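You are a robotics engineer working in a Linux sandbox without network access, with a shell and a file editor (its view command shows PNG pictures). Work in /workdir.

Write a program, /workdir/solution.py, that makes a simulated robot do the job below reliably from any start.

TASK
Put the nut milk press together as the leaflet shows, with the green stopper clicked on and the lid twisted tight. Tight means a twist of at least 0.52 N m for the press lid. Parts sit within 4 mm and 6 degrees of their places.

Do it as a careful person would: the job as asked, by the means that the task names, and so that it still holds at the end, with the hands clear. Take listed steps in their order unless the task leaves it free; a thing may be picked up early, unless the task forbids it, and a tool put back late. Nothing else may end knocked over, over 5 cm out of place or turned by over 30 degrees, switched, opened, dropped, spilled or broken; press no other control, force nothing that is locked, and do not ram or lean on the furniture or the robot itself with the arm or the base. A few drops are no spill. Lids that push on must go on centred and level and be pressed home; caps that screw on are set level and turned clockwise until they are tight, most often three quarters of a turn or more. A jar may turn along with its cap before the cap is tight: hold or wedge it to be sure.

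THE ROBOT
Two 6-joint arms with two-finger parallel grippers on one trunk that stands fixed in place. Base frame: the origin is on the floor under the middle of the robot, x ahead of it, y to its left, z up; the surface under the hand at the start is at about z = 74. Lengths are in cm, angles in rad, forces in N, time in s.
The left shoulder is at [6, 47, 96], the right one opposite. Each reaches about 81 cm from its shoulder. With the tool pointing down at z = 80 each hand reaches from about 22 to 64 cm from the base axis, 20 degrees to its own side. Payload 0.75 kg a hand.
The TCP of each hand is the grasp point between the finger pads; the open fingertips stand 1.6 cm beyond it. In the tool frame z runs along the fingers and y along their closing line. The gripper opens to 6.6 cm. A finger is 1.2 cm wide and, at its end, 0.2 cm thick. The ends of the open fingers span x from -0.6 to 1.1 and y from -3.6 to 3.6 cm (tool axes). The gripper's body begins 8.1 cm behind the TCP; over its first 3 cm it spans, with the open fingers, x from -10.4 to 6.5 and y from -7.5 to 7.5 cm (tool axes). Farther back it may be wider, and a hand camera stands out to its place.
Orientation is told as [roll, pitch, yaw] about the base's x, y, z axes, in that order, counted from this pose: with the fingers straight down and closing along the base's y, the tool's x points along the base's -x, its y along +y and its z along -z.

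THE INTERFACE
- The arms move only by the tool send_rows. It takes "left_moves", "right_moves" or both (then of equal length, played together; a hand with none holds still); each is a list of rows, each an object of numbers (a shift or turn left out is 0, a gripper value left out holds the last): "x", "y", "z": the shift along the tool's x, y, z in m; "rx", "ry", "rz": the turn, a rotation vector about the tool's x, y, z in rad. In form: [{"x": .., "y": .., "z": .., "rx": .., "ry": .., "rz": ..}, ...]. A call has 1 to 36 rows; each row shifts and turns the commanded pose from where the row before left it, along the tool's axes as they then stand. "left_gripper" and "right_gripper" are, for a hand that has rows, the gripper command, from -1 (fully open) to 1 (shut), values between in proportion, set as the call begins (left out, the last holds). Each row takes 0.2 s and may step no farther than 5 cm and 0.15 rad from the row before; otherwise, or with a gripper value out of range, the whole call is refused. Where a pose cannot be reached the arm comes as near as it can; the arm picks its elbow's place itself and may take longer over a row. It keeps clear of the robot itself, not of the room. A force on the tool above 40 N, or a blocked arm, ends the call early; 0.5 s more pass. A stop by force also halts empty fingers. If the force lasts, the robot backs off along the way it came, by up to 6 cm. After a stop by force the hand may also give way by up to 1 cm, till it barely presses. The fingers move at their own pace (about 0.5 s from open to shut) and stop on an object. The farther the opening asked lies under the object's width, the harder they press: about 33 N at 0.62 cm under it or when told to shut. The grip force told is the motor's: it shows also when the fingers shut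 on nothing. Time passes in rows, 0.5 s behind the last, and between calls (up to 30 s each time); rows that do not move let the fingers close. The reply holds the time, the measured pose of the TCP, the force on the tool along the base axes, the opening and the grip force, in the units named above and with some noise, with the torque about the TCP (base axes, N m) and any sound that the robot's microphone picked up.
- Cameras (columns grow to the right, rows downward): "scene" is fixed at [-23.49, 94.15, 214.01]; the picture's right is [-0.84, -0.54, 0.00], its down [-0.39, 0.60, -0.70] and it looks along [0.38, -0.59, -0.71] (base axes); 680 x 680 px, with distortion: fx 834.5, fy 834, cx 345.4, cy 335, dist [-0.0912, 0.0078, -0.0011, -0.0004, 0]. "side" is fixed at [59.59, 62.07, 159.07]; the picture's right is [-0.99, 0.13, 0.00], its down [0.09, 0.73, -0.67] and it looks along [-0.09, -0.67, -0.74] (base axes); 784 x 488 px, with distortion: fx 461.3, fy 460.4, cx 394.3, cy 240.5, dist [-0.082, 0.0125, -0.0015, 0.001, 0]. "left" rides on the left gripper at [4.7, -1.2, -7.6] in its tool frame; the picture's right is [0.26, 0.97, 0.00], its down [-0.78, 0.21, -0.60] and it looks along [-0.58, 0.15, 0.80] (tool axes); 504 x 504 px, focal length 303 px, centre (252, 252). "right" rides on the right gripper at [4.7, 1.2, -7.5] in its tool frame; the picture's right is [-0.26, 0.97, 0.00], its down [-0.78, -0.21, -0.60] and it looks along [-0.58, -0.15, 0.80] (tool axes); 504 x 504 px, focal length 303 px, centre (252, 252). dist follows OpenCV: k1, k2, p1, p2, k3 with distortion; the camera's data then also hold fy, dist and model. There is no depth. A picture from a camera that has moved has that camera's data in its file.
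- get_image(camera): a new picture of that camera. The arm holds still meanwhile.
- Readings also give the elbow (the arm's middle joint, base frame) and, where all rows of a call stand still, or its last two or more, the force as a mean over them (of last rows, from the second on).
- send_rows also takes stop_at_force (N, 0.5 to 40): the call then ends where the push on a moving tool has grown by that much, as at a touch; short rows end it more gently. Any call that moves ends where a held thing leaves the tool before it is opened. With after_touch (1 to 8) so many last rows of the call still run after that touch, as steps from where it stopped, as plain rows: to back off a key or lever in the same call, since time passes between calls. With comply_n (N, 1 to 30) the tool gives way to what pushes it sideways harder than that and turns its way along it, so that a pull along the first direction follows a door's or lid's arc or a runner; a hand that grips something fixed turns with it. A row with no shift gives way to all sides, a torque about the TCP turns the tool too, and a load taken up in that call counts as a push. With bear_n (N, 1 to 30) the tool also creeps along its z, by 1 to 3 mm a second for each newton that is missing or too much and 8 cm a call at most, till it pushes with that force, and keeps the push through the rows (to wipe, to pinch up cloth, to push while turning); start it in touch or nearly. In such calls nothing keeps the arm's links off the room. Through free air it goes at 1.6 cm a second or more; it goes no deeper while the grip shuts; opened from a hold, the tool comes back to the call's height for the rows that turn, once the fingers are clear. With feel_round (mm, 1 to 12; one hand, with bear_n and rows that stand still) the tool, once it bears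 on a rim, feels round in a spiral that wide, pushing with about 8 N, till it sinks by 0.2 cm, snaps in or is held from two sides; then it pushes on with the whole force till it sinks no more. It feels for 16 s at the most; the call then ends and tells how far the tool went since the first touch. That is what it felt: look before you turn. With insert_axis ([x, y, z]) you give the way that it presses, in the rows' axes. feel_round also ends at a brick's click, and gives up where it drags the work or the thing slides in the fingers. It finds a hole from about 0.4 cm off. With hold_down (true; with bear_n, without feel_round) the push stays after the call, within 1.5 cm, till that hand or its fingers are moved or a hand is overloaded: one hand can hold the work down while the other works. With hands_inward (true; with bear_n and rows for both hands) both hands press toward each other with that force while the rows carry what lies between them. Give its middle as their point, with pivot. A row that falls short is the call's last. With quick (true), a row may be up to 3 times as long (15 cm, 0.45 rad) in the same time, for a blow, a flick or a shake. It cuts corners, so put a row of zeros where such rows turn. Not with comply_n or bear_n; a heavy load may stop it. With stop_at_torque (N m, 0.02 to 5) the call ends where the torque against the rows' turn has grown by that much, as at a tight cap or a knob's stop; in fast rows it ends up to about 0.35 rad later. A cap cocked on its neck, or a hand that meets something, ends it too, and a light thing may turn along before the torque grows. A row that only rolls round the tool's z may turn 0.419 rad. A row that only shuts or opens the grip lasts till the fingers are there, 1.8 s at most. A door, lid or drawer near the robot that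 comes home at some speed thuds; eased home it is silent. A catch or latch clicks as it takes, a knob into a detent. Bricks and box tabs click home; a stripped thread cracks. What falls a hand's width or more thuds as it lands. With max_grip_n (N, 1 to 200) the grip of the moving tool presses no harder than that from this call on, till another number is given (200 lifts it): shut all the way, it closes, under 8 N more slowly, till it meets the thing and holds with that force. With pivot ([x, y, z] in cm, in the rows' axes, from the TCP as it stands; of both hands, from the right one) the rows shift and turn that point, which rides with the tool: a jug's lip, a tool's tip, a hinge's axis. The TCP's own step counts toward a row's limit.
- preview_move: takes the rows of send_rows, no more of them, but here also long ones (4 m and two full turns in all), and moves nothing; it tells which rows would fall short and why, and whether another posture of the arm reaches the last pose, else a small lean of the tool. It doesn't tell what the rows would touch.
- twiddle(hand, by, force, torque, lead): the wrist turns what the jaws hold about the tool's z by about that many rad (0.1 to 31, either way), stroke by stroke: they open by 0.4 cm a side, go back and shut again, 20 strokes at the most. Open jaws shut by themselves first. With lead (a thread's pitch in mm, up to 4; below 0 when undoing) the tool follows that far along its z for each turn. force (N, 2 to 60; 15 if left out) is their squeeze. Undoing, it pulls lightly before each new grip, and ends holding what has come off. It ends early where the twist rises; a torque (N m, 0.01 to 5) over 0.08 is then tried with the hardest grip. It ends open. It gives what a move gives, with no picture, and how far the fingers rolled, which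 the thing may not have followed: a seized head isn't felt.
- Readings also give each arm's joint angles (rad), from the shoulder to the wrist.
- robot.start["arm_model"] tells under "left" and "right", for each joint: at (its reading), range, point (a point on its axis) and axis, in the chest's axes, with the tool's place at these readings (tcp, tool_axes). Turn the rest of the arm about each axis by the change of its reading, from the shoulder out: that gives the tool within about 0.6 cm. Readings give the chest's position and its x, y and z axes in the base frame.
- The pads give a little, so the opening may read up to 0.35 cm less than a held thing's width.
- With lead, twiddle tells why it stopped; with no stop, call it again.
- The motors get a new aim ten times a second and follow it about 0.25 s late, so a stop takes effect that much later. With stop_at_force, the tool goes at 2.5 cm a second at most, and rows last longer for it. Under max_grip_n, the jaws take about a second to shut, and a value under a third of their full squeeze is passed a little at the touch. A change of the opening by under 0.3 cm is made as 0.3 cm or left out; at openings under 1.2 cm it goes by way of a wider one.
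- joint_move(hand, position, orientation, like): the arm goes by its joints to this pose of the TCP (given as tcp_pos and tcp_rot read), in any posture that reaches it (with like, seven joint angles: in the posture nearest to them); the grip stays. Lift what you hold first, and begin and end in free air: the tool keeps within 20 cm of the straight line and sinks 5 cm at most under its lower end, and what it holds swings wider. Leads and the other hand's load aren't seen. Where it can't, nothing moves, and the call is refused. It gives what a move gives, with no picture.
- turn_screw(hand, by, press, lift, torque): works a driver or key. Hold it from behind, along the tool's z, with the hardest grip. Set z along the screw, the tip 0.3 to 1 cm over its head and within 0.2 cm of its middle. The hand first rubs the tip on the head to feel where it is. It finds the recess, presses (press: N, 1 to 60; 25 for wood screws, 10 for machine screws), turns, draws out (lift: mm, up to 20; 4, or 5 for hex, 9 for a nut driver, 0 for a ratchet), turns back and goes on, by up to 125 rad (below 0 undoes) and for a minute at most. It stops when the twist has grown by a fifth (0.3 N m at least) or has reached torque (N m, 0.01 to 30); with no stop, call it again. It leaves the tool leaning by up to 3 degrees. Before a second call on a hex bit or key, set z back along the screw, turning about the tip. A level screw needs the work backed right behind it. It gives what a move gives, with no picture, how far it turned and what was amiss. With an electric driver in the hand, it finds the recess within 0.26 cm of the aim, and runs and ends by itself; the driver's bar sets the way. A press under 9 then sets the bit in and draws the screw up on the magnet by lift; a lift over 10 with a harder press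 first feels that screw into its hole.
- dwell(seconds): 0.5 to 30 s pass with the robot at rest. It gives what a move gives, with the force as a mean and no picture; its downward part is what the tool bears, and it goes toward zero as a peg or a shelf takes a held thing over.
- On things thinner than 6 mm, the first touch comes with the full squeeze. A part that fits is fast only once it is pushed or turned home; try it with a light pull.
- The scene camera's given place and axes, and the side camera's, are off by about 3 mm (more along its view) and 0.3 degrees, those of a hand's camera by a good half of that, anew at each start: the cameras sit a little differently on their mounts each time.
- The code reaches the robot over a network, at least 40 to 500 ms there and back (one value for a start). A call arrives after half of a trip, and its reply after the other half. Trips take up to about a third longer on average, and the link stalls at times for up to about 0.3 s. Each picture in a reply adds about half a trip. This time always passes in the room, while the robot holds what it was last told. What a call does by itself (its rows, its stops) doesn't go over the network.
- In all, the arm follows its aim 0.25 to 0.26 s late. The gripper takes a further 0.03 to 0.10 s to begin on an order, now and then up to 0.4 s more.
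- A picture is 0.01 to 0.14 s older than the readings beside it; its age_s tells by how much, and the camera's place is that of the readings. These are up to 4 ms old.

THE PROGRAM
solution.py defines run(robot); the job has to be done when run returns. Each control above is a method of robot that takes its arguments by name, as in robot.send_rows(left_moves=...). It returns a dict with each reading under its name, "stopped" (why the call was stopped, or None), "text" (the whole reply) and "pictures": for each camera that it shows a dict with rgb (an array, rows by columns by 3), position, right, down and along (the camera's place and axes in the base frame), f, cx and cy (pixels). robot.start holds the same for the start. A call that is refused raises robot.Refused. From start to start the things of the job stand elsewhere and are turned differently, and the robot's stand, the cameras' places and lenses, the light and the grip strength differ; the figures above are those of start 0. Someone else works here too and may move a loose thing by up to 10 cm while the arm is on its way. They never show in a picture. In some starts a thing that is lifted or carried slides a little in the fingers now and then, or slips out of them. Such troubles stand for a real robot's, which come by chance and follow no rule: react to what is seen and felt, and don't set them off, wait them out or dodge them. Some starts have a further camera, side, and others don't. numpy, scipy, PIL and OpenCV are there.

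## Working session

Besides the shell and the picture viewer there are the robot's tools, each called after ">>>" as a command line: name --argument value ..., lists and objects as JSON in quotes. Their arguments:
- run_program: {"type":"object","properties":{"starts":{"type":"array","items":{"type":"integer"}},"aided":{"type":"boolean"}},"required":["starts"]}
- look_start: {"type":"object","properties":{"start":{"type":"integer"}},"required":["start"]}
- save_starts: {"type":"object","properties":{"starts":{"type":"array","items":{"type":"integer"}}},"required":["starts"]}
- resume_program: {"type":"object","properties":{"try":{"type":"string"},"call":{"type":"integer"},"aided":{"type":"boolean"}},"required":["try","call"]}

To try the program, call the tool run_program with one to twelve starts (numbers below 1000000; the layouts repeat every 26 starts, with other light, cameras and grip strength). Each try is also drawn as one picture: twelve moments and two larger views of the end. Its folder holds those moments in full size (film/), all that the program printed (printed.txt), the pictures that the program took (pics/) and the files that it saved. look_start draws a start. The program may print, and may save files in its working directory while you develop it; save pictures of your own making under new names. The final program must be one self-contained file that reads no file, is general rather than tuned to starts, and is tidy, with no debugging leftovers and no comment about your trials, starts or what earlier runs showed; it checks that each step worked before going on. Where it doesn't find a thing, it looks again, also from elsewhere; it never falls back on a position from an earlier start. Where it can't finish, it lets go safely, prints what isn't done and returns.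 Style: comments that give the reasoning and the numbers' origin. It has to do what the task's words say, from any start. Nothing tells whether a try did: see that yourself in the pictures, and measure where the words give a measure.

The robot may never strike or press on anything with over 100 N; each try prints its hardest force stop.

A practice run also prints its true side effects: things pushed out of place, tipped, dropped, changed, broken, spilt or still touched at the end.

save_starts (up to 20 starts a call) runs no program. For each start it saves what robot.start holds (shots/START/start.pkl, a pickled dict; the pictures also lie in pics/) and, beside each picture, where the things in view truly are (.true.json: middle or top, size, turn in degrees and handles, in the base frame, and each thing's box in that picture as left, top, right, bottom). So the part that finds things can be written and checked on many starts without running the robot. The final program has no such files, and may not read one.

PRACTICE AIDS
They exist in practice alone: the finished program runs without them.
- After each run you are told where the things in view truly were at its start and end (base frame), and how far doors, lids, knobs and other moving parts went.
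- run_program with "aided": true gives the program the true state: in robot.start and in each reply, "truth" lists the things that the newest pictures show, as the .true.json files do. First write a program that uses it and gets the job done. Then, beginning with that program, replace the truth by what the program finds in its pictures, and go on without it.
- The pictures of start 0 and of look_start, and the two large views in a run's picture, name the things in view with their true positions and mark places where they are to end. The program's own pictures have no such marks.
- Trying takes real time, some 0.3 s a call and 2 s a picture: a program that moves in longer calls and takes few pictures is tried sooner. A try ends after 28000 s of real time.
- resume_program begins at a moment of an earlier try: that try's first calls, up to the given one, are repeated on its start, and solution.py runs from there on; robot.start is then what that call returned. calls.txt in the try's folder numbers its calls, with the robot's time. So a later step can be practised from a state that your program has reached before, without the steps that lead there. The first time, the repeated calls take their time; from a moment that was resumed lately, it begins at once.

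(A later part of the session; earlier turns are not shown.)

```bash
cd /workdir; cat src/60_motion.py src/70_eyes.py src/75_hands.py src/55_parts.py
```

```text
# ---------------------------------------------------------------------------
# Moving soft, sticky joints to where they are wanted
# ---------------------------------------------------------------------------

# Measured on this arm: the joints' stiffness in N m/rad, and the turn within
# which a joint that reverses has taken up its friction again.
STIFFNESS = np.array([45.0, 300.0, 280.0, 70.0, 140.0, 10.0])
TAKE_UP = np.array([0.04, 0.2, 0.5, 0.3, 0.3, 0.3]) * DEG
TREMOR = sigmas(0.04, 0.06, 0.15, 0.15)     # by which equal moves differ; not worth correcting
FINE_STRIDE = 0.8                           # cm of command to a row; longer ones end less exactly
SAGGING = np.array([0.5, 1.0, 0.5, 0.5, 0.5, 0.5])     # state of friction of an arm left to itself


def lag(arm, joints, rising):
    """Reading minus command of each joint; rising is 1 after a turn up, 0 after one down.

    Measured in free air. The shoulder's sag and friction grow with the hand's lever.
    """
    points, _, tool = arm.chain(joints)
    lever = norm(((points[3] + tool[:3, 3]) / 2 - arm.shoulder)[:2])
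    up = np.array([-0.07, 0.0161 * lever - 0.49, 0.0, -0.1, -0.2, -0.1])
    down = np.array([0.07, 0.0519 * lever - 0.5, 1.0, 0.1, 0.3, 0.1])
    return DEG * (down + rising * (up - down))


class Drive:
    """Sends rows. They count from the last command, so that is kept track of here."""

    def __init__(self, robot, world):
        self.robot, self.world, self.reply = robot, world, robot.start
        self.command = {hand: read_pose(robot.start, hand) for hand in HANDS}
        self.aim = dict(world.joints)     # the readings that the command should bring about
        self.rising = {hand: np.full(6, 0.5) for hand in HANDS}
        self.wind_up = {hand: np.zeros(6) for hand in HANDS}
        self.sounds = []

    def send(self, hand, commands, stride=4.9, **options):
        """Step through these commanded poses; False if the robot ended the call early."""
        rows = []
        for command in commands:
            origin = self.command[hand]
            change = difference(command, origin)
            count = math.ceil(max(norm(change[:3]) / stride, norm(change[3:]) / 0.145, 0.5))
            for share in np.arange(1, count + 1) / count:
                step = inverse(self.command[hand]) @ nudged(origin, share * change)
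                # The robot takes rows to 0.1 mm; rounding them here keeps the rest from adding up.
                shift, turn = step[:3, 3].round(2), rotvec(step).round(3)
                rows.append(dict(zip(("x", "y", "z", "rx", "ry", "rz"), np.r_[shift / 100, turn].tolist())))
                self.command[hand] = self.command[hand] @ pose(shift, rot(turn))
        for batch in np.array_split(rows, math.ceil(len(rows) / 36)):
            self.reply = self.robot.send_rows(**{hand + "_moves": list(batch)}, **options)
            self.world.note(self.reply)
            self.sounds += [line for line in self.reply["text"].splitlines() if line.startswith("heard")]
            if self.reply["stopped"] or "out of reach" in self.reply["text"]:
                for each in HANDS if self.reply["stopped"] else [hand]:
                    self.start_afresh(each)
                return False
        return True

    def start_afresh(self, hand):
        """After a call that ended by itself, the robot holds the arm where it is."""
        arm, joints = self.world.arms[hand], self.world.joints[hand]
        self.aim[hand], self.rising[hand], self.wind_up[hand] = joints, SAGGING, np.zeros(6)
        self.command[hand] = arm.forward(joints - lag(arm, joints, SAGGING))

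    def follow(self, hand, path, down=0.0, twist=0.0, **options):
        """Bring the readings along a path, bearing down (N) and twisting clockwise (N m)."""
        arm, commands = self.world.arms[hand], []
        for joints in path:
            wind_up = -(0.01 * down * arm.jacobian(joints)[2] + twist * arm.jacobian(joints)[5]) / STIFFNESS
            turn = joints + wind_up - self.aim[hand] - self.wind_up[hand]
            self.aim[hand], self.wind_up[hand] = joints, wind_up
            self.rising[hand] = np.clip(self.rising[hand] + turn / TAKE_UP, 0, 1)
            commands.append(arm.forward(joints - lag(arm, joints, self.rising[hand]) + wind_up))
        return self.send(hand, commands, **options)

    def line_to(self, hand, tool, pace):
        return straight(self.world.arms[hand], self.aim[hand], self.world.joints_for(hand, tool), pace)

    def learn(self, hand):
        """After a move in free air, book what it missed by, so that the next makes up for it."""
        arm, joints = self.world.arms[hand], self.world.joints[hand]
        miss = difference(arm.forward(joints), arm.forward(self.aim[hand]))
        self.command[hand] = nudged(self.command[hand], miss - np.clip(miss / 2, -TREMOR, TREMOR))
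        # Only the waist's friction matters sideways, so only it is reversed for a correction.
        self.aim[hand] = np.r_[joints[0], self.aim[hand][1:]]

    def cruise(self, hand, path, **options):
        if not self.follow(hand, path, **options):
            raise Trouble(f"the {hand} arm's move ended early ({self.reply['stopped'] or 'out of reach'})")
        self.learn(hand)

    def rise(self, hand, height):
        """Go straight up."""
        self.cruise(hand, self.line_to(hand, shifted(self.world.tool(hand), height * UP), 1.0))

    def travel(self, hand, tool):
        """Go anywhere, over whatever is in the way."""
        self.cruise(hand, route(self.world, hand, self.aim[hand], self.world.joints_for(hand, tool)))

    def settle(self, hand, tool, point=PAD, within=0.1):
        """Come down to a pose till a point in the tool's axes is plumb over its place.

        Small steps drown in the joints' friction, but a whole descent repeats
        well; so each correction starts again from a centimetre higher.
        """
        arm = self.world.arms[hand]
        for leniency in (1.0, 1.0, 1.2, 1.4, 1.7, 2.0):
            start, end = self.aim[hand], self.world.joints_for(hand, tool)
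            path = [start]
            if arm.forward(start)[2, 3] < arm.forward(end)[2, 3] + 0.7:
                path += straight(arm, start, arm.joints(shifted(arm.forward(end), UP)), 0.6)
            self.cruise(hand, path[1:] + straight(arm, path[-1], end, 0.35), stride=FINE_STRIDE)
            miss = (apply(self.world.tool(hand), point) - apply(tool, point)) / leniency
            if norm(miss[:2]) < within and abs(miss[2]) < 0.3:
                break

    def lower(self, hand, tool):
        """Go slowly down to a pose, perhaps into touch; tells how far above it the tool stayed."""
        self.follow(hand, self.line_to(hand, tool, 0.3), stride=FINE_STRIDE)
        short = self.world.tool(hand)[2, 3] - tool[2, 3]
        self.command[hand] = shifted(self.command[hand], min(0, short) * UP)     # no touch causes an overshoot
        return short

    def grip(self, hand, opening):
        """Set the opening; 0 shuts with full force."""
        value = float(np.clip(1 - 2 * opening / WIDE_OPEN, -1, 1))
        self.send(hand, [self.command[hand]], **{hand + "_gripper": value})

    def exert(self, hand, down, twist=0.0):
        """In touch, aim at a push straight down (N) with a clockwise twist (N m).

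        A command that merely lies lower would also push this arm outward about
        as hard. So each joint is wound up by most of the torque that it still lacks.
        """
        arm, joints = self.world.arms[hand], self.world.joints[hand]
        torque = np.cross(arm.forward(joints)[:3, :3] @ PAD / 100, down * UP) + twist * UP
        lacking = np.r_[(down * UP - self.reply[hand + "_force"]) / 100, torque - self.reply[hand + "_torque"]]
        command = arm.forward(arm.joints(self.command[hand]) - 0.8 * lacking @ arm.jacobian(joints) / STIFFNESS)
        return self.send(hand, [command] * 3, stride=0.4)     # rows at rest give a steadier reading

    def relax(self, hand):
        """Stop pushing: with the command midway in their friction, the joints stay put."""
        self.aim[hand], self.rising[hand], self.wind_up[hand] = self.world.joints[hand], 0.5, 0.0
        self.follow(hand, [self.aim[hand]], stride=FINE_STRIDE)

    def feel_home(self, hand):
        """Let the robot feel round, pressing lightly, for the hole below."""
        self.send(hand, [self.command[hand]] * 2, bear_n=3, feel_round=4,
                  insert_axis=(-UP @ self.world.tool(hand)[:3, :3]).tolist())
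        self.start_afresh(hand)
# ---------------------------------------------------------------------------
# Looking: keeping the belief true to what the cameras show
# ---------------------------------------------------------------------------

GLIMPSED = 0.28     # support that will do for a thing whose place is all but known


def around(spot, reach):
    return np.maximum(spot[:2] - reach, TABLE_AREA[0]), np.minimum(spot[:2] + reach, TABLE_AREA[1])


class Eyes:
    def __init__(self, robot, world):
        self.robot, self.world = robot, world

    def look(self, *cameras):
        views = [View(name, self.robot.get_image(camera=name)["pictures"][name]) for name in cameras]
        for view in views:
            if view.name in HANDS:     # the joints creep on a little after a move
                self.world.note_pose(view.name, view.told @ inverse(self.world.mounts[view.name]))
        for view in views:
            self.world.mask(view)
        return views

    def measure(self, views, name, spread, mishaps=()):
        """Measure a thing that may have shifted by about spread; tells how well it was seen.

        Each mishap is a (rise, spread) by which it may have shifted instead; that
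        is believed only where it fits clearly better. All else nearby is fitted
        along with the thing, which tells where the cameras are.
        """
        world = self.world
        others = [other for other in world.anchors if other != name
                  and norm(world.frame(other)[:2, 3] - world.frame(name)[:2, 3]) < 24]
        scene = world.fork()
        scene.fit(views, others, reaches=(7.0, 3.0))
        options = []
        for handicap, (rise, width) in [(0.0, (0.0, spread)), *((0.12, mishap) for mishap in mishaps)]:
            prior, trial = world.fork(), scene.fork()
            for belief in (prior, trial):
                belief.loosen(name, width, rise)
            trial.fit(views, [name], trial.scan(views, [name]), reaches=(5.0, 3.0))
            share = trial.supports(views, [name]).get(name, 0.0)
            slot = world.slots[name]
            moved = (trial.mean - prior.mean)[slot]
            surprise = moved @ np.linalg.solve(prior.cov[np.ix_(slot, slot)], moved)     # 6 on average
            options.append((share - handicap - np.clip((surprise - 8) / 100, 0, 0.15), share, prior, trial))
            if share > 0.7:
                break
        merit, share, prior, trial = max(options, key=lambda option: option[0])
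        good = [key for key, value in trial.supports(views, others).items() if value > GLIMPSED]
        if merit > GLIMPSED:
            world.adopt(prior)
            world.fit(views, [name, *good], trial.mean, reaches=(2.5,))
        else:
            world.fit(views, good)
        return merit

    def search(self, views, name, areas, least=SEEN, fallen=False):
        """Look for a part anywhere in these areas; tells whether it was found."""
        share, trial = find_part(self.world, views, name, areas, fallen)
        if share > least:
            self.world.adopt(trial)
        return share > least

    def review(self, views, names):
        """Follow up any of these loose parts that no longer shows where it stood."""
        for name, share in self.world.supports(views, names).items():
            if share < SEEN:
                self.search(views, name, [around(self.world.frame(name)[:3, 3], 12)], max(SEEN, share) + 0.1)
# ---------------------------------------------------------------------------
# Handling: taking parts, carrying them and letting them go
# ---------------------------------------------------------------------------

SLID = [(-0.4, sigmas(0.5, 0.6, 9.0, 5.0))]     # how a part may have slid in the fingers


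def stand_off(tool):
    """A pose from which the hand's camera shows all of what the fingers have at this one."""
    return shifted(tool, 6 * UP - 7 * np.cross(tool[:3, 1], UP))


class Hands:
    def __init__(self, world, drive, eyes):
        self.world, self.drive, self.eyes = world, drive, eyes

    def rest(self, hand):
        """Draw back to the hand's own side, where it hides nothing from the cameras."""
        shoulder = self.world.arms[hand].shoulder
        heading = -math.copysign(25 * DEG, shoulder[1])
        tool = pose(shoulder + rot_z(heading) @ [25, 0, 4], leaning(heading, 20 * DEG))
        if norm((tool - self.world.tool(hand))[:3, 3]) > 3:
            self.drive.travel(hand, tool)

    def rest_both(self):
        for hand in sorted(HANDS, key=lambda key: -abs(self.world.tool(key)[1, 3])):
            self.rest(hand)

    def watch(self, hand, target, distance):
        """Point an empty hand's camera at a spot."""
        tool = viewpoint(self.world, hand, target, distance)
        if norm(difference(tool, self.world.tool(hand)) * [1, 1, 1, 20, 20, 20]) > 2.5:
            self.drive.travel(hand, tool)
        if self.world.openings[hand] < WIDE_OPEN - 0.3:
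            self.drive.grip(hand, WIDE_OPEN)

    def go(self, hand, tool):
        """Travel with the right of way: the other hand draws back if it is near the path."""
        world = self.world
        path = route(world, hand, self.drive.aim[hand], world.joints_for(hand, tool), [OTHER[hand]])
        other_arm = Room(world, hand, world.openings[hand], world.anchors.keys() - {world.held_by(hand)})
        if min(other_arm.clearance(world.tool(hand, joints=joints)) for joints in path) < 2:
            self.rest(OTHER[hand])
        self.drive.cruise(hand, path)

    def holds(self, name, hand):
        width = PARTS[name].width
        return width - min(0.45, width / 2) < self.world.openings[hand] < width + 0.45

    def close_on(self, name, hand, tool):
        """Come down over a part and shut the fingers on it."""
        self.drive.settle(hand, before(name, self.world.frame(name), tool, 0.5), within=0.15)
        self.drive.settle(hand, tool, within=0.25)
        self.drive.grip(hand, 0)
        if not self.holds(name, hand):
            raise Trouble(f"the fingers missed the {name}")

    def still_there(self, name, hand):
        """Make sure of a part's place; tells whether it is still about where it was."""
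        world, last = self.world, self.world.frame(name)
        views = self.eyes.look(hand)
        if self.eyes.measure(views, name, doubt(name, 0.25, 0.03, 0.1, 2.0)) < SEEN:
            views += self.eyes.look(*world.fixed_cameras)
            if not (self.eyes.search(views, name, [around(last[:3, 3], 12)], fallen=tilt_of(last) > 0.05)
                    or world.supports(views, [name]).get(name, 0) > GLIMPSED):
                raise Trouble(f"the {name} is not where it was")
        return norm(difference(world.frame(name), last) * [1, 1, 1, 8, 8, 8]) < 1.5

    def take(self, name, carry):
        """Pick a part up; False if it turns out to have been moved."""
        world, hand = self.world, carry.hand
        self.go(hand, stand_off(world.frame(name) @ carry.grip))
        if not self.still_there(name, hand):
            return False
        self.drive.grip(hand, gape_for(name))
        self.go(hand, before(name, world.frame(name), world.frame(name) @ carry.grip, 1.8))
        if not self.still_there(name, hand):
            return False
        self.close_on(name, hand, world.frame(name) @ carry.grip)
        world.hand_over(name, hand)
        self.drive.rise(hand, 3.0)
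        self.eyes.measure(self.eyes.look(hand), name, sigmas(0.15, 0.15, 2.5, 1.5), SLID)
        return True

    def check_hold(self, name, cameras, spread):
        """See how a part sits in the fingers by now."""
        hand = self.world.anchors[name][0]
        if not self.holds(name, hand) or self.eyes.measure(self.eyes.look(*cameras), name, spread, SLID) < GLIMPSED:
            raise Trouble(f"the {name} is not in the hand as it should be")

    def tool_for(self, name, frame, height=0.0):
        """The tool's pose that puts the part in its fingers this high over a pose."""
        in_hand = inverse(self.world.frame(name)) @ self.world.tool(self.world.anchors[name][0])
        return shifted(frame, height * UP) @ in_hand

    def hover(self, name, frame, height, within):
        hand = self.world.anchors[name][0]
        foot = (inverse(self.world.tool(hand)) @ self.world.frame(name))[:3, 3]
        self.drive.settle(hand, self.tool_for(name, frame, height), foot, within)

    def release(self, name, hand):
        """Open just enough, as there is little room round a rim, and draw the fingers up."""
        self.world.hand_over(name, None)
        self.drive.grip(hand, PARTS[name].free)
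        self.drive.rise(hand, top_of(name) - PARTS[name].height + 2.5)

    def let_go(self, name, hand):
        """Release a part and back off to where the camera shows it."""
        tool = self.world.tool(hand)
        self.release(name, hand)
        self.go(hand, stand_off(tool))
        self.drive.grip(hand, WIDE_OPEN)

    def set_down(self, name, hand, spot):
        self.go(hand, self.tool_for(name, spot, 3.0))
        self.eyes.measure(self.eyes.look(hand), name, sigmas(0.2, 0.2, 2.0, 1.0), SLID)
        self.hover(name, spot, 0.8, 0.4)
        self.drive.lower(hand, self.tool_for(name, spot))
        self.let_go(name, hand)
        self.world.put(name, spot, doubt(name, 0.3, 0.03, 0.1, 2.0))
# ---------------------------------------------------------------------------
# The leaflet: which part goes where, in order, and how each is held
# ---------------------------------------------------------------------------

# parent, seat  the part's origin when it is home, in the axes of what carries it
# clear, mouth  heights over the seat at which it is free of everything, and at
#               which the close fit begins
# caught, drop  heights over the seat below which the fit guides it, and at which
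#               the fingers run out of room
# rim, height   where the fingertips meet the part (rim 0: across its middle)
# width, free   the opening that is read when they hold it there, and the least that frees it
# keyed         the turn about the upright, in degrees, after which it fits again (0: any)
Part = collections.namedtuple("Part", "parent seat clear mouth caught drop rim height width free keyed")
PARTS = {
    "pulp cup": Part("base", (-10.4, 0, 1.42), 0.4, 0.4, 0.3, 0.0, 0.0, 6.0, 5.6, 6.6, 0),
    "milk cup": Part("base", (10.4, 0, 1.42), 0.4, 0.4, 0.3, 0.0, 0.0, 6.0, 5.6, 6.6, 0),
    "bowl": Part("base", (0, 0, 10.03), 3.2, 3.2, 2.7, 0.0, 5.365, 5.6, 0.3, 1.3, 360),
    "stopper": Part("bowl", (8.9, 0, 1.75), 0.85, 0.85, 0.42, 0.0, 0.0, 1.3, 1.6, 2.6, 0),
    "cage": Part("bowl", (0, 0, 0.48), 6.5, 6.5, 6.0, 2.2, 4.865, 5.3, 0.35, 1.35, 360),
    "strainer": Part("bowl", (0, 0, 0.48), 6.5, 2.9, 2.5, 2.0, 4.35, 5.6, 0.75, 2.6, 0),
    "auger": Part("base", (0, 0, 10.83), 6.2, 2.4, 1.4, 0.0, 0.0, 6.65, 1.55, 2.55, 60),
    "lid": Part("bowl", (0, 0, 6.1), 2.3, 0.9, 0.4, 0.0, 0.0, 5.0, 5.8, 6.6, 0),
    "pusher": Part("lid", (0, 0, 3.0), 3.8, 3.8, 3.3, 0.0, 0.0, 5.6, 2.2, 3.2, 0),
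}
PAD = np.array([0.35, 0.0, 1.1])     # middle of a fingertip's last centimetre, in the tool's axes
TIP = np.array([0.87, 0.0, 1.65])    # the corner of the fingertips that is lowest when they lean
WIDE_OPEN = 6.6
HOVER = 2.0                          # room under a carried part, for the arm's sag


class Trouble(Exception):
    """A step did not work out; the message says how."""


def upright(frame):
    return pose(frame[:3, 3], rot_z(yaw_of(frame)))


def seat_of(world, name):
    part = PARTS[name]
    return upright(world.frame(part.parent) @ pose(part.seat))


def top_of(name):
    return max(shape.bounds()[1, 2] for shape in SHAPES[name])


def doubt(name, sideways, upward, tilt, yaw):
    """A spread for a part's pose. A round part's turn does not show, so it is left as it is."""
    return sigmas(sideways, upward, tilt, yaw if name in NOT_ROUND else 0.1)


def gape_for(name):
    """An opening with which the fingers may come down 3 mm off, if the gripper has that much."""
    return min(WIDE_OPEN, PARTS[name].free + 0.6)


def grasp_pose(name, frame, heading, lean, side):
    """The tool's pose on a part that has this pose; side picks one of the two rim spots."""
    part, axes = PARTS[name], leaning(heading - yaw_of(frame), lean)
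    spot = side * part.rim * axes[:, 1] + part.height * UP
    if name == "strainer":     # the outer fingertip has to reach the cone under the wide rim
        axes = rot(side * 24 * DEG * np.cross(UP, axes[:, 1])) @ axes
    return frame @ pose(spot - axes @ PAD, axes)


def before(name, frame, tool, gap):
    """A grasp drawn back till the fingertips clear the part by about gap: up, or out of a rim."""
    way_out = frame[:3, 2] if PARTS[name].rim else UP
    return shifted(tool, (top_of(name) - PARTS[name].height + 0.7 + gap) * way_out)
```

```bash
cd /workdir; cat src/10_geometry.py src/58_planning.py
```

```text
# ---------------------------------------------------------------------------
# Poses (4 x 4 matrices, cm) and the arms' kinematics
# ---------------------------------------------------------------------------

UP = np.array([0.0, 0.0, 1.0])
FINGERS_DOWN = np.diag([-1.0, 1.0, -1.0])
HANDS = ("left", "right")
OTHER = {"left": "right", "right": "left"}


def rot(vector):
    return cv2.Rodrigues(np.asarray(vector, float))[0]


def rotvec(matrix):
    return Rotation.from_matrix(matrix[:3, :3]).as_rotvec()


def rot_y(angle):
    c, s = math.cos(angle), math.sin(angle)
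    return np.array([[c, 0, s], [0, 1, 0], [-s, 0, c]])


def rot_z(angle):
    c, s = math.cos(angle), math.sin(angle)
    return np.array([[c, -s, 0], [s, c, 0], [0, 0, 1]])


def pose(position=(0, 0, 0), rotation=None):
    result = np.eye(4)
    result[:3, 3] = position
    if rotation is not None:
        result[:3, :3] = rotation
    return result


def inverse(frame):
    return pose(-frame[:3, :3].T @ frame[:3, 3], frame[:3, :3].T)


def apply(frame, points):
    return np.asarray(points, float) @ frame[:3, :3].T + frame[:3, 3]


def shifted(frame, shift):
    return pose(frame[:3, 3] + shift, frame[:3, :3])


def nudged(frame, change):
    """The frame shifted by change[:3] and turned about its own origin by change[3:]."""
    return pose(frame[:3, 3] + change[:3], rot(change[3:]) @ frame[:3, :3])


def difference(frame, origin):
    """The change that nudges origin into frame."""
    return np.r_[frame[:3, 3] - origin[:3, 3], rotvec(frame[:3, :3] @ origin[:3, :3].T)]


def yaw_of(frame):
    return math.atan2(frame[1, 0] - frame[0, 1], frame[0, 0] + frame[1, 1])


def tilt_of(frame):
    return math.acos(min(1.0, max(-1.0, frame[2, 2])))


def wrap(angle):
    return (angle + math.pi) % (2 * math.pi) - math.pi


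def unit(vectors):
    return vectors / np.maximum(norm(vectors, axis=-1, keepdims=True), 1e-9)


def leaning(heading, lean):
    """Tool axes with the fingers tipped from straight down toward a compass heading.

    The closing line stays level, so the pads still lie flat on upright walls.
    """
    return rot_z(heading) @ rot_y(-lean) @ FINGERS_DOWN


class Arm:
    """Kinematics of one arm: waist, shoulder, elbow and a roll-pitch-roll wrist.

    Lengths come from the robot's own arm model. Joint vectors hold the six
    moving joints, with the left arm's mirrored signs undone.
    """

    JOINTS = [0, 1, 3, 4, 5, 6]

    def __init__(self, model, chest):
        points = np.array(model["point"], float)
        mirror = model["axis"][0][2]
        self.signs = np.array([mirror, 1, 1, mirror, 1, mirror])
        self.limits = np.array(model["range"])[self.JOINTS]
        self.shoulder = points[1] + chest
        self.upper, self.fore = norm(points[3] - points[1]), norm(points[5] - points[3])
        self.tool = norm(model["tcp"] - points[5])
        self.crank = math.acos((points[3, 2] - points[1, 2]) / self.upper)
        outward = rot_z(mirror * model["at"][0])[:, 0] @ (points[3] - points[1])
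        self.crank = math.copysign(self.crank, outward) - model["at"][1]

    def chain(self, q):
        """A point on each joint's axis, the axes, and the tool's pose."""
        waist = rot_z(q[0])
        forearm = waist @ rot_y(q[1] + q[2])
        elbow = self.shoulder + self.upper * (waist @ rot_y(q[1] + self.crank))[:, 2]
        wrist = elbow + self.fore * forearm[:, 2]
        rolled = forearm @ rot_z(q[3])
        tool = rolled @ rot_y(q[4]) @ rot_z(q[5])
        points = np.array([self.shoulder, self.shoulder, elbow, wrist, wrist, wrist])
        axes = np.array([UP, waist[:, 1], waist[:, 1], forearm[:, 2], rolled[:, 1], tool[:, 2]])
        return points, axes, pose(wrist + self.tool * tool[:, 2], tool)

    def forward(self, q):
        return self.chain(q)[2]

    def jacobian(self, q):
        points, axes, tool = self.chain(q)
        return np.vstack([np.cross(axes, tool[:3, 3] - points).T, axes.T])

    def loads(self, q):
        """The lever of the hand's weight on each joint, as a share of a typical one."""
        along, pitch = q[1] + q[2], q[4]
        hand = math.sin(along) * math.cos(pitch) + math.cos(along) * math.sin(pitch) * math.cos(q[3])
        elbow = self.fore * math.sin(along) + 0.5 * self.tool * hand
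        shoulder = self.upper * math.sin(q[1] + self.crank) + elbow
        wrist = math.sin(along) * math.cos(pitch) * math.cos(q[3]) + math.cos(along) * math.sin(pitch)
        return np.array([0, shoulder / 55, elbow / 33, 0, wrist / 0.6, 0])

    def links(self, q):
        """Poses of the upper arm and the forearm, with z along each."""
        points = self.chain(q)[0]
        return [pose(points[1], rot_z(q[0]) @ rot_y(q[1] + self.crank)),
                pose(points[2], rot_z(q[0]) @ rot_y(q[1] + q[2]))]

    def stretch(self, tool):
        """Distance from the shoulder to the wrist."""
        return norm(tool[:3, 3] - self.tool * tool[:3, 2] - self.shoulder)

    def bearing(self, point):
        return math.atan2(point[1] - self.shoulder[1], point[0] - self.shoulder[0])

    def joints(self, tool):
        """The elbow-up, wrist-down posture for a tool pose (all but stretched if too far)."""
        x, y, z = tool[:3, 3] - self.tool * tool[:3, 2] - self.shoulder
        cosine = (x * x + y * y + z * z - self.upper ** 2 - self.fore ** 2) / (2 * self.upper * self.fore)
        bend, waist = math.acos(min(0.97, cosine)), math.atan2(y, x)
        lean = math.atan2(math.hypot(x, y), z) - math.atan2(
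            self.fore * math.sin(bend), self.upper + self.fore * math.cos(bend))
        m = (rot_z(waist) @ rot_y(lean + bend)).T @ tool[:3, :3]
        return np.array([waist, lean - self.crank, bend + self.crank, math.atan2(m[1, 2], m[0, 2]),
                         math.acos(min(1.0, m[2, 2])), math.atan2(m[2, 1], -m[2, 0])])


def read_pose(reply, hand):
    turn = Rotation.from_euler("xyz", reply[hand + "_tcp_rot"]).as_matrix()
    return pose(reply[hand + "_tcp_pos"], turn @ FINGERS_DOWN)
# ---------------------------------------------------------------------------
# Planning: room round the gripper, ways, grasps and viewpoints
# ---------------------------------------------------------------------------

LEANS = np.arange(10, 61, 5) * DEG
SWINGS = np.arange(-60, 61, 15) * DEG     # headings, counted from the arm's own bearing


@functools.lru_cache(maxsize=256)
def skin(shape):
    """Points all over a shape, dense enough to test it against parts of this size."""
    if isinstance(shape, Hull):
        pairs = np.array(list(itertools.combinations(shape.corners[:8], 2)))
        return np.unique(np.vstack([shape.corners, pairs.mean(axis=1)]).round(2), axis=0)
    corners = np.vstack([shape.profile, shape.start + shape.step / 2])
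    return np.unique([rot_z(angle) @ [radius, 0, height] + shape.centre for radius, height in corners
                      for angle in np.arange(12) * math.pi / 6], axis=0)


class Room:
    """What one hand has to keep clear of, with all that it carries."""

    def __init__(self, world, hand, opening, ignore=()):
        self.points = np.vstack([skin(shape) for shape in fingers(round(opening, 1)) + GRIPPER_BODY])
        load = world.held_by(hand)
        if load and load not in ignore:
            in_hand = inverse(world.tool(hand)) @ world.frame(load)
            self.points = np.vstack([self.points] + [apply(in_hand, skin(shape)) for shape in SHAPES[load]])
        self.things = [(SHAPES[name], inverse(world.frame(name)), 0.0)
                       for name in world.anchors if name != load and name not in ignore]
        other = OTHER[hand]
        if other not in ignore:     # its shape is known only roughly, hence the margin
            self.things.append((fingers(world.openings[other]) + GRIPPER_BODY, inverse(world.tool(other)), 1.5))
            self.things.append(([ARM_LINK], inverse(world.arms[other].links(world.joints[other])[1]), 1.5))

    def clearance(self, tool):
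        points = apply(tool, self.points)
        least = min(5.0, points[:, 2].min() - TABLE_Z)
        for shapes, to_thing, margin in self.things:
            local = apply(to_thing, points)
            low, high = local.min(axis=0), local.max(axis=0)
            for shape in shapes:
                middle, radius = enclosing_ball(shape)
                if norm(np.clip(middle, low, high) - middle) < radius + least + margin:
                    least = min(least, shape.distance(local).min() - margin)
        return least


def strain(world, hand, tool):
    """How awkward a pose is for the arm: 0 if easy, infinite if out of its range.

    A nearly straight elbow or wrist is close to a singularity, where small
    corrections of the tool take large turns of the joints.
    """
    arm = world.arms[hand]
    if arm.stretch(tool) > arm.upper + arm.fore:
        return np.inf
    joints = world.joints_for(hand, tool)
    slack = arm.upper + arm.fore - arm.stretch(arm.forward(joints))
    spare = np.minimum(joints - arm.limits[:, 0], arm.limits[:, 1] - joints).min()
    if slack < 1.5 or spare < 4 * DEG or joints[4] < 12 * DEG or abs(joints[3]) > 110 * DEG:
        return np.inf
    return 0.15 * max(0, 5 - slack) ** 2 + max(0, 2 - joints[4] / (14 * DEG)) + max(0, 1 - spare / (10 * DEG))


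def grasp_cost(world, hand, room, tool, lift):
    """The cost of working at this pose and straight above it."""
    cost = strain(world, hand, tool) + strain(world, hand, shifted(tool, lift * UP))
    if cost == np.inf:
        return cost
    gap = min(room.clearance(tool), room.clearance(shifted(tool, 0.6 * lift * UP)))
    return cost / 2 + 4 * max(0, 1.2 - gap) ** 2 if gap > 0.1 else np.inf


def grasp_costs(world, hand, name, frame, lift, alone=True):
    """{(lean, side): {heading: cost}} of all ways for this hand to hold a part at this pose."""
    # Parts that nest are no obstacles to each other's fingertips: drop sees to those.
    nest = [other for other in world.anchors if other in PARTS
            and norm(world.frame(other)[:2, 3] - frame[:2, 3]) < 2]
    room = Room(world, hand, gape_for(name), [name, *nest, OTHER[hand] if alone else None])
    bearing = round(world.arms[hand].bearing(frame[:3, 3]) / (15 * DEG)) * 15 * DEG
    result = collections.defaultdict(dict)
    # Flat fingers that lie too far along the bowl's round wall would tip it.
    leans = LEANS[LEANS < 36 * DEG] if name == "bowl" else LEANS
    for lean, side, swing in itertools.product(leans, (1, -1) if PARTS[name].rim else (1,), SWINGS):
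        cost = grasp_cost(world, hand, room, grasp_pose(name, frame, bearing + swing, lean, side), lift)
        if cost < np.inf:
            # The more the hand leans, the less its camera sees of what lies below.
            result[lean, side][bearing + swing] = cost + (lean / (42 * DEG)) ** 4 + lean + 0.5 * swing ** 2
    return result


# grip is the tool's pose in the part's axes, goal the part's pose at the end.
Carry = collections.namedtuple("Carry", "cost hand grip goal")
NO_CARRY = Carry(np.inf, None, None, None)


def plan_carry(world, hand, name, start, goal, lift):
    """The easiest grasp with which one hand takes a part from start to goal."""
    takes = grasp_costs(world, hand, name, start, 4.0)
    gives = grasp_costs(world, hand, name, goal, lift) if takes else {}
    best, period = NO_CARRY, (PARTS[name].keyed or 1) * DEG
    for key in takes.keys() & gives.keys():
        for (taken, first), (given, second) in itertools.product(takes[key].items(), gives[key].items()):
            turn = yaw_of(start) + given - taken - yaw_of(goal)
            fitting = round(turn / period) * period
            if first + second < best.cost and abs(turn - fitting) < 7.6 * DEG:     # half a step of SWINGS
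                best = Carry(first + second, hand, inverse(start) @ grasp_pose(name, start, taken, *key),
                             goal @ pose(rotation=rot_z(fitting)))
    return best


def relay_spot(world, name):
    """A free place on the table that both hands reach with ease."""
    base = world.frame("base")
    wanted = np.array([base[0, 3] - 18, base[1, 3] / 3])
    spots = grid(wanted - [4, 14], wanted + [4, 14], 2.0).reshape(-1, 2)
    points = np.vstack([skin(shape) for shape in SHAPES[name]])

    def merit(frame):
        gap = min(shape.distance(apply(inverse(world.frame(other)) @ frame, points)).min()
                  for other in world.anchors if other != name for shape in SHAPES[other])
        return 10 * min(gap, 3.0) - norm(frame[:2, 3] - wanted)

    return max(standing(spots, TABLE_Z, [yaw_of(base)]), key=merit)


def grips_on_fallen(world, hand, name):
    """For each lean against a lying part's axis, the easiest grip on it: (cost, grip)."""
    start, rim = world.frame(name), PARTS[name].rim
    room = Room(world, hand, gape_for(name), [name, OTHER[hand]])
    # Fingers that lean by over 45 degrees along a rim run into its curve.
    for lean, side in itertools.product(np.arange(15, 46 if rim else 121, 10), (1, -1) if rim else (1,)):
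        options = []
        for heading in np.arange(0, 360, 10):
            tool = start @ grasp_pose(name, np.eye(4), heading * DEG, lean * DEG, side)
            tool[2, 3] += 0.2 * (name == "stopper")     # keeps the fingertips off the table
            if tool[2, 2] < -0.15 and (rim or abs(tool[2, 1]) < 0.2):
                cost = (grasp_cost(world, hand, room, tool, 4.0) + 2 + 2 * tool[2, 2]
                        + grasp_cost(world, hand, room, before(name, start, tool, 1.8), 2.0) / 2)
                options.append((cost, inverse(start) @ tool))
        yield from sorted(options, key=lambda option: option[0])[:1]


def plan_righting(world, name):
    """A carry that stands a fallen part up or, failing that, lays it with its top toward an arm."""
    start, spot, best = world.frame(name), relay_spot(world, name), NO_CARRY
    goals = [(0, spot @ pose(rotation=rot_z(yaw * DEG))) for yaw in range(0, 360, 15)]
    lying = resting(name, tilt_of(start))
    lying[:3, :3] = rot_z(-math.atan2(start[1, 2], start[0, 2])) @ start[:3, :3]
    goals += [(12, pose(spot[:3, 3], rot_z(arm.bearing(spot[:3, 3]) + math.pi)) @ lying)
              for arm in world.arms.values()]
    for hand in HANDS:
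        room = Room(world, hand, gape_for(name), [name, OTHER[hand]])
        for (first, grip), (extra, goal) in itertools.product(grips_on_fallen(world, hand, name), goals):
            if first + extra < best.cost:
                cost = (first + extra + grasp_cost(world, hand, room, goal @ grip, 3.0)
                        + abs(world.arms[hand].joints(goal @ grip)[3]))     # a twisted forearm sways
                best = min(best, Carry(cost, hand, grip, goal), key=lambda carry: carry.cost)
    return best


def plan_delivery(world, name, hands):
    """The next carry toward a part's seat, and whether it is the last.

    The press stands at the edge of both arms' reach. If the hand that can take
    the part cannot also seat it with ease, it sets it down for the other one.
    """
    part, start, seat = PARTS[name], world.frame(name), seat_of(world, name)
    spot, lift = relay_spot(world, name), part.clear + HOVER
    if tilt_of(start) > 30 * DEG:
        options = [(plan_righting(world, name), 0, False)]
    else:
        options = [(plan_carry(world, hand, name, start, seat, lift), 0, True) for hand in hands]
        if min(option[0].cost for option in options) > 4:
            onward = 2 + min(plan_carry(world, hand, name, spot, seat, lift).cost for hand in hands)
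            options += [(plan_carry(world, hand, name, start, spot, 3.0), onward, False) for hand in HANDS]
    carry, onward, last = min(options, key=lambda option: option[0].cost + option[1])
    if carry.cost + onward == np.inf:
        raise Trouble(f"no hand can get at the {name}")
    return carry, last


def viewpoint(world, hand, target, distance):
    """A pose from which this hand's camera shows a point just beyond its fingertips."""
    room, mount = Room(world, hand, WIDE_OPEN), world.mounts[hand]
    best = np.inf, None
    for extra, lean, swing in itertools.product((0, 4, 8, 14, 22), LEANS[:7:2], SWINGS[2:-2]):
        axes = leaning(world.arms[hand].bearing(target) + swing, lean)
        tool = pose(target - axes @ apply(mount, (distance + extra) * unit(np.array([0, -0.25, 1]))), axes)
        cost = extra / 6 + abs(swing) + 2 * abs(lean - 30 * DEG)
        if cost < best[0]:
            cost += strain(world, hand, tool) + 2 * (5 - room.clearance(tool))
            best = min(best, (cost, tool), key=lambda option: option[0])
    if best[1] is None:
        raise Trouble(f"the {hand} hand has nowhere to look from")
    return best[1]


def eased(count):
    """Shares of a way that start and end gently."""
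    share = np.arange(1, count + 1) / count
    return share - 0.6 * np.sin(2 * math.pi * share) / (2 * math.pi)


def straight(arm, start, end, pace):
    """Joint readings along the tool's straight way, about pace cm to a row."""
    origin = arm.forward(start)
    change = difference(arm.forward(end), origin)
    count = math.ceil(max(norm(change[:3]), 25 * norm(change[3:]), 0.01) / pace)
    return [arm.joints(nudged(origin, share * change)) for share in eased(count)]


def route(world, hand, start, end, ignore=()):
    """The lowest way up, across and down that keeps 2.5 cm from everything.

    Across, the joints turn evenly, which keeps the arm within its reach and off
    its singularities. Near the ends the way may be as tight as they are.
    """
    arm = world.arms[hand]
    room = Room(world, hand, world.openings[hand], ignore)
    ends = [arm.forward(joints) for joints in (start, end)]
    true_ends = [world.tool(hand, joints=joints) for joints in (start, end)]
    tight = [room.clearance(tool) - 0.4 for tool in true_ends]
    best = -np.inf, None
    for level in min(tool[2, 3] for tool in ends) + np.arange(0, 34, 3):
        over = [arm.joints(shifted(tool, max(0, level - tool[2, 3]) * UP)) for tool in ends]
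        count = math.ceil(max(norm(ends[0][:3, 3] - ends[1][:3, 3]) / 3, abs(over[1] - over[0]).max() / 0.1, 2))
        path = ((straight(arm, start, over[0], 2.0) if level > ends[0][2, 3] else [])
                + [over[0] + share * (over[1] - over[0]) for share in eased(count)]
                + (straight(arm, over[1], end, 1.5) if level > ends[1][2, 3] else []))
        spare = np.inf
        for joints in path:
            tool = world.tool(hand, joints=joints)
            needed = min(2.5, *(gap + 0.3 * norm(tool[:2, 3] - at[:2, 3]) for gap, at in zip(tight, true_ends)))
            spare = min(spare, room.clearance(tool) - needed)
            if spare < best[0]:
                break
        if spare >= 0:
            return path
        best = max(best, (spare + 0.05, path), key=lambda option: option[0]) if spare > best[0] else best
    if best[0] < -1.5:
        raise Trouble(f"the {hand} arm has no free way")
    return best[1]
```

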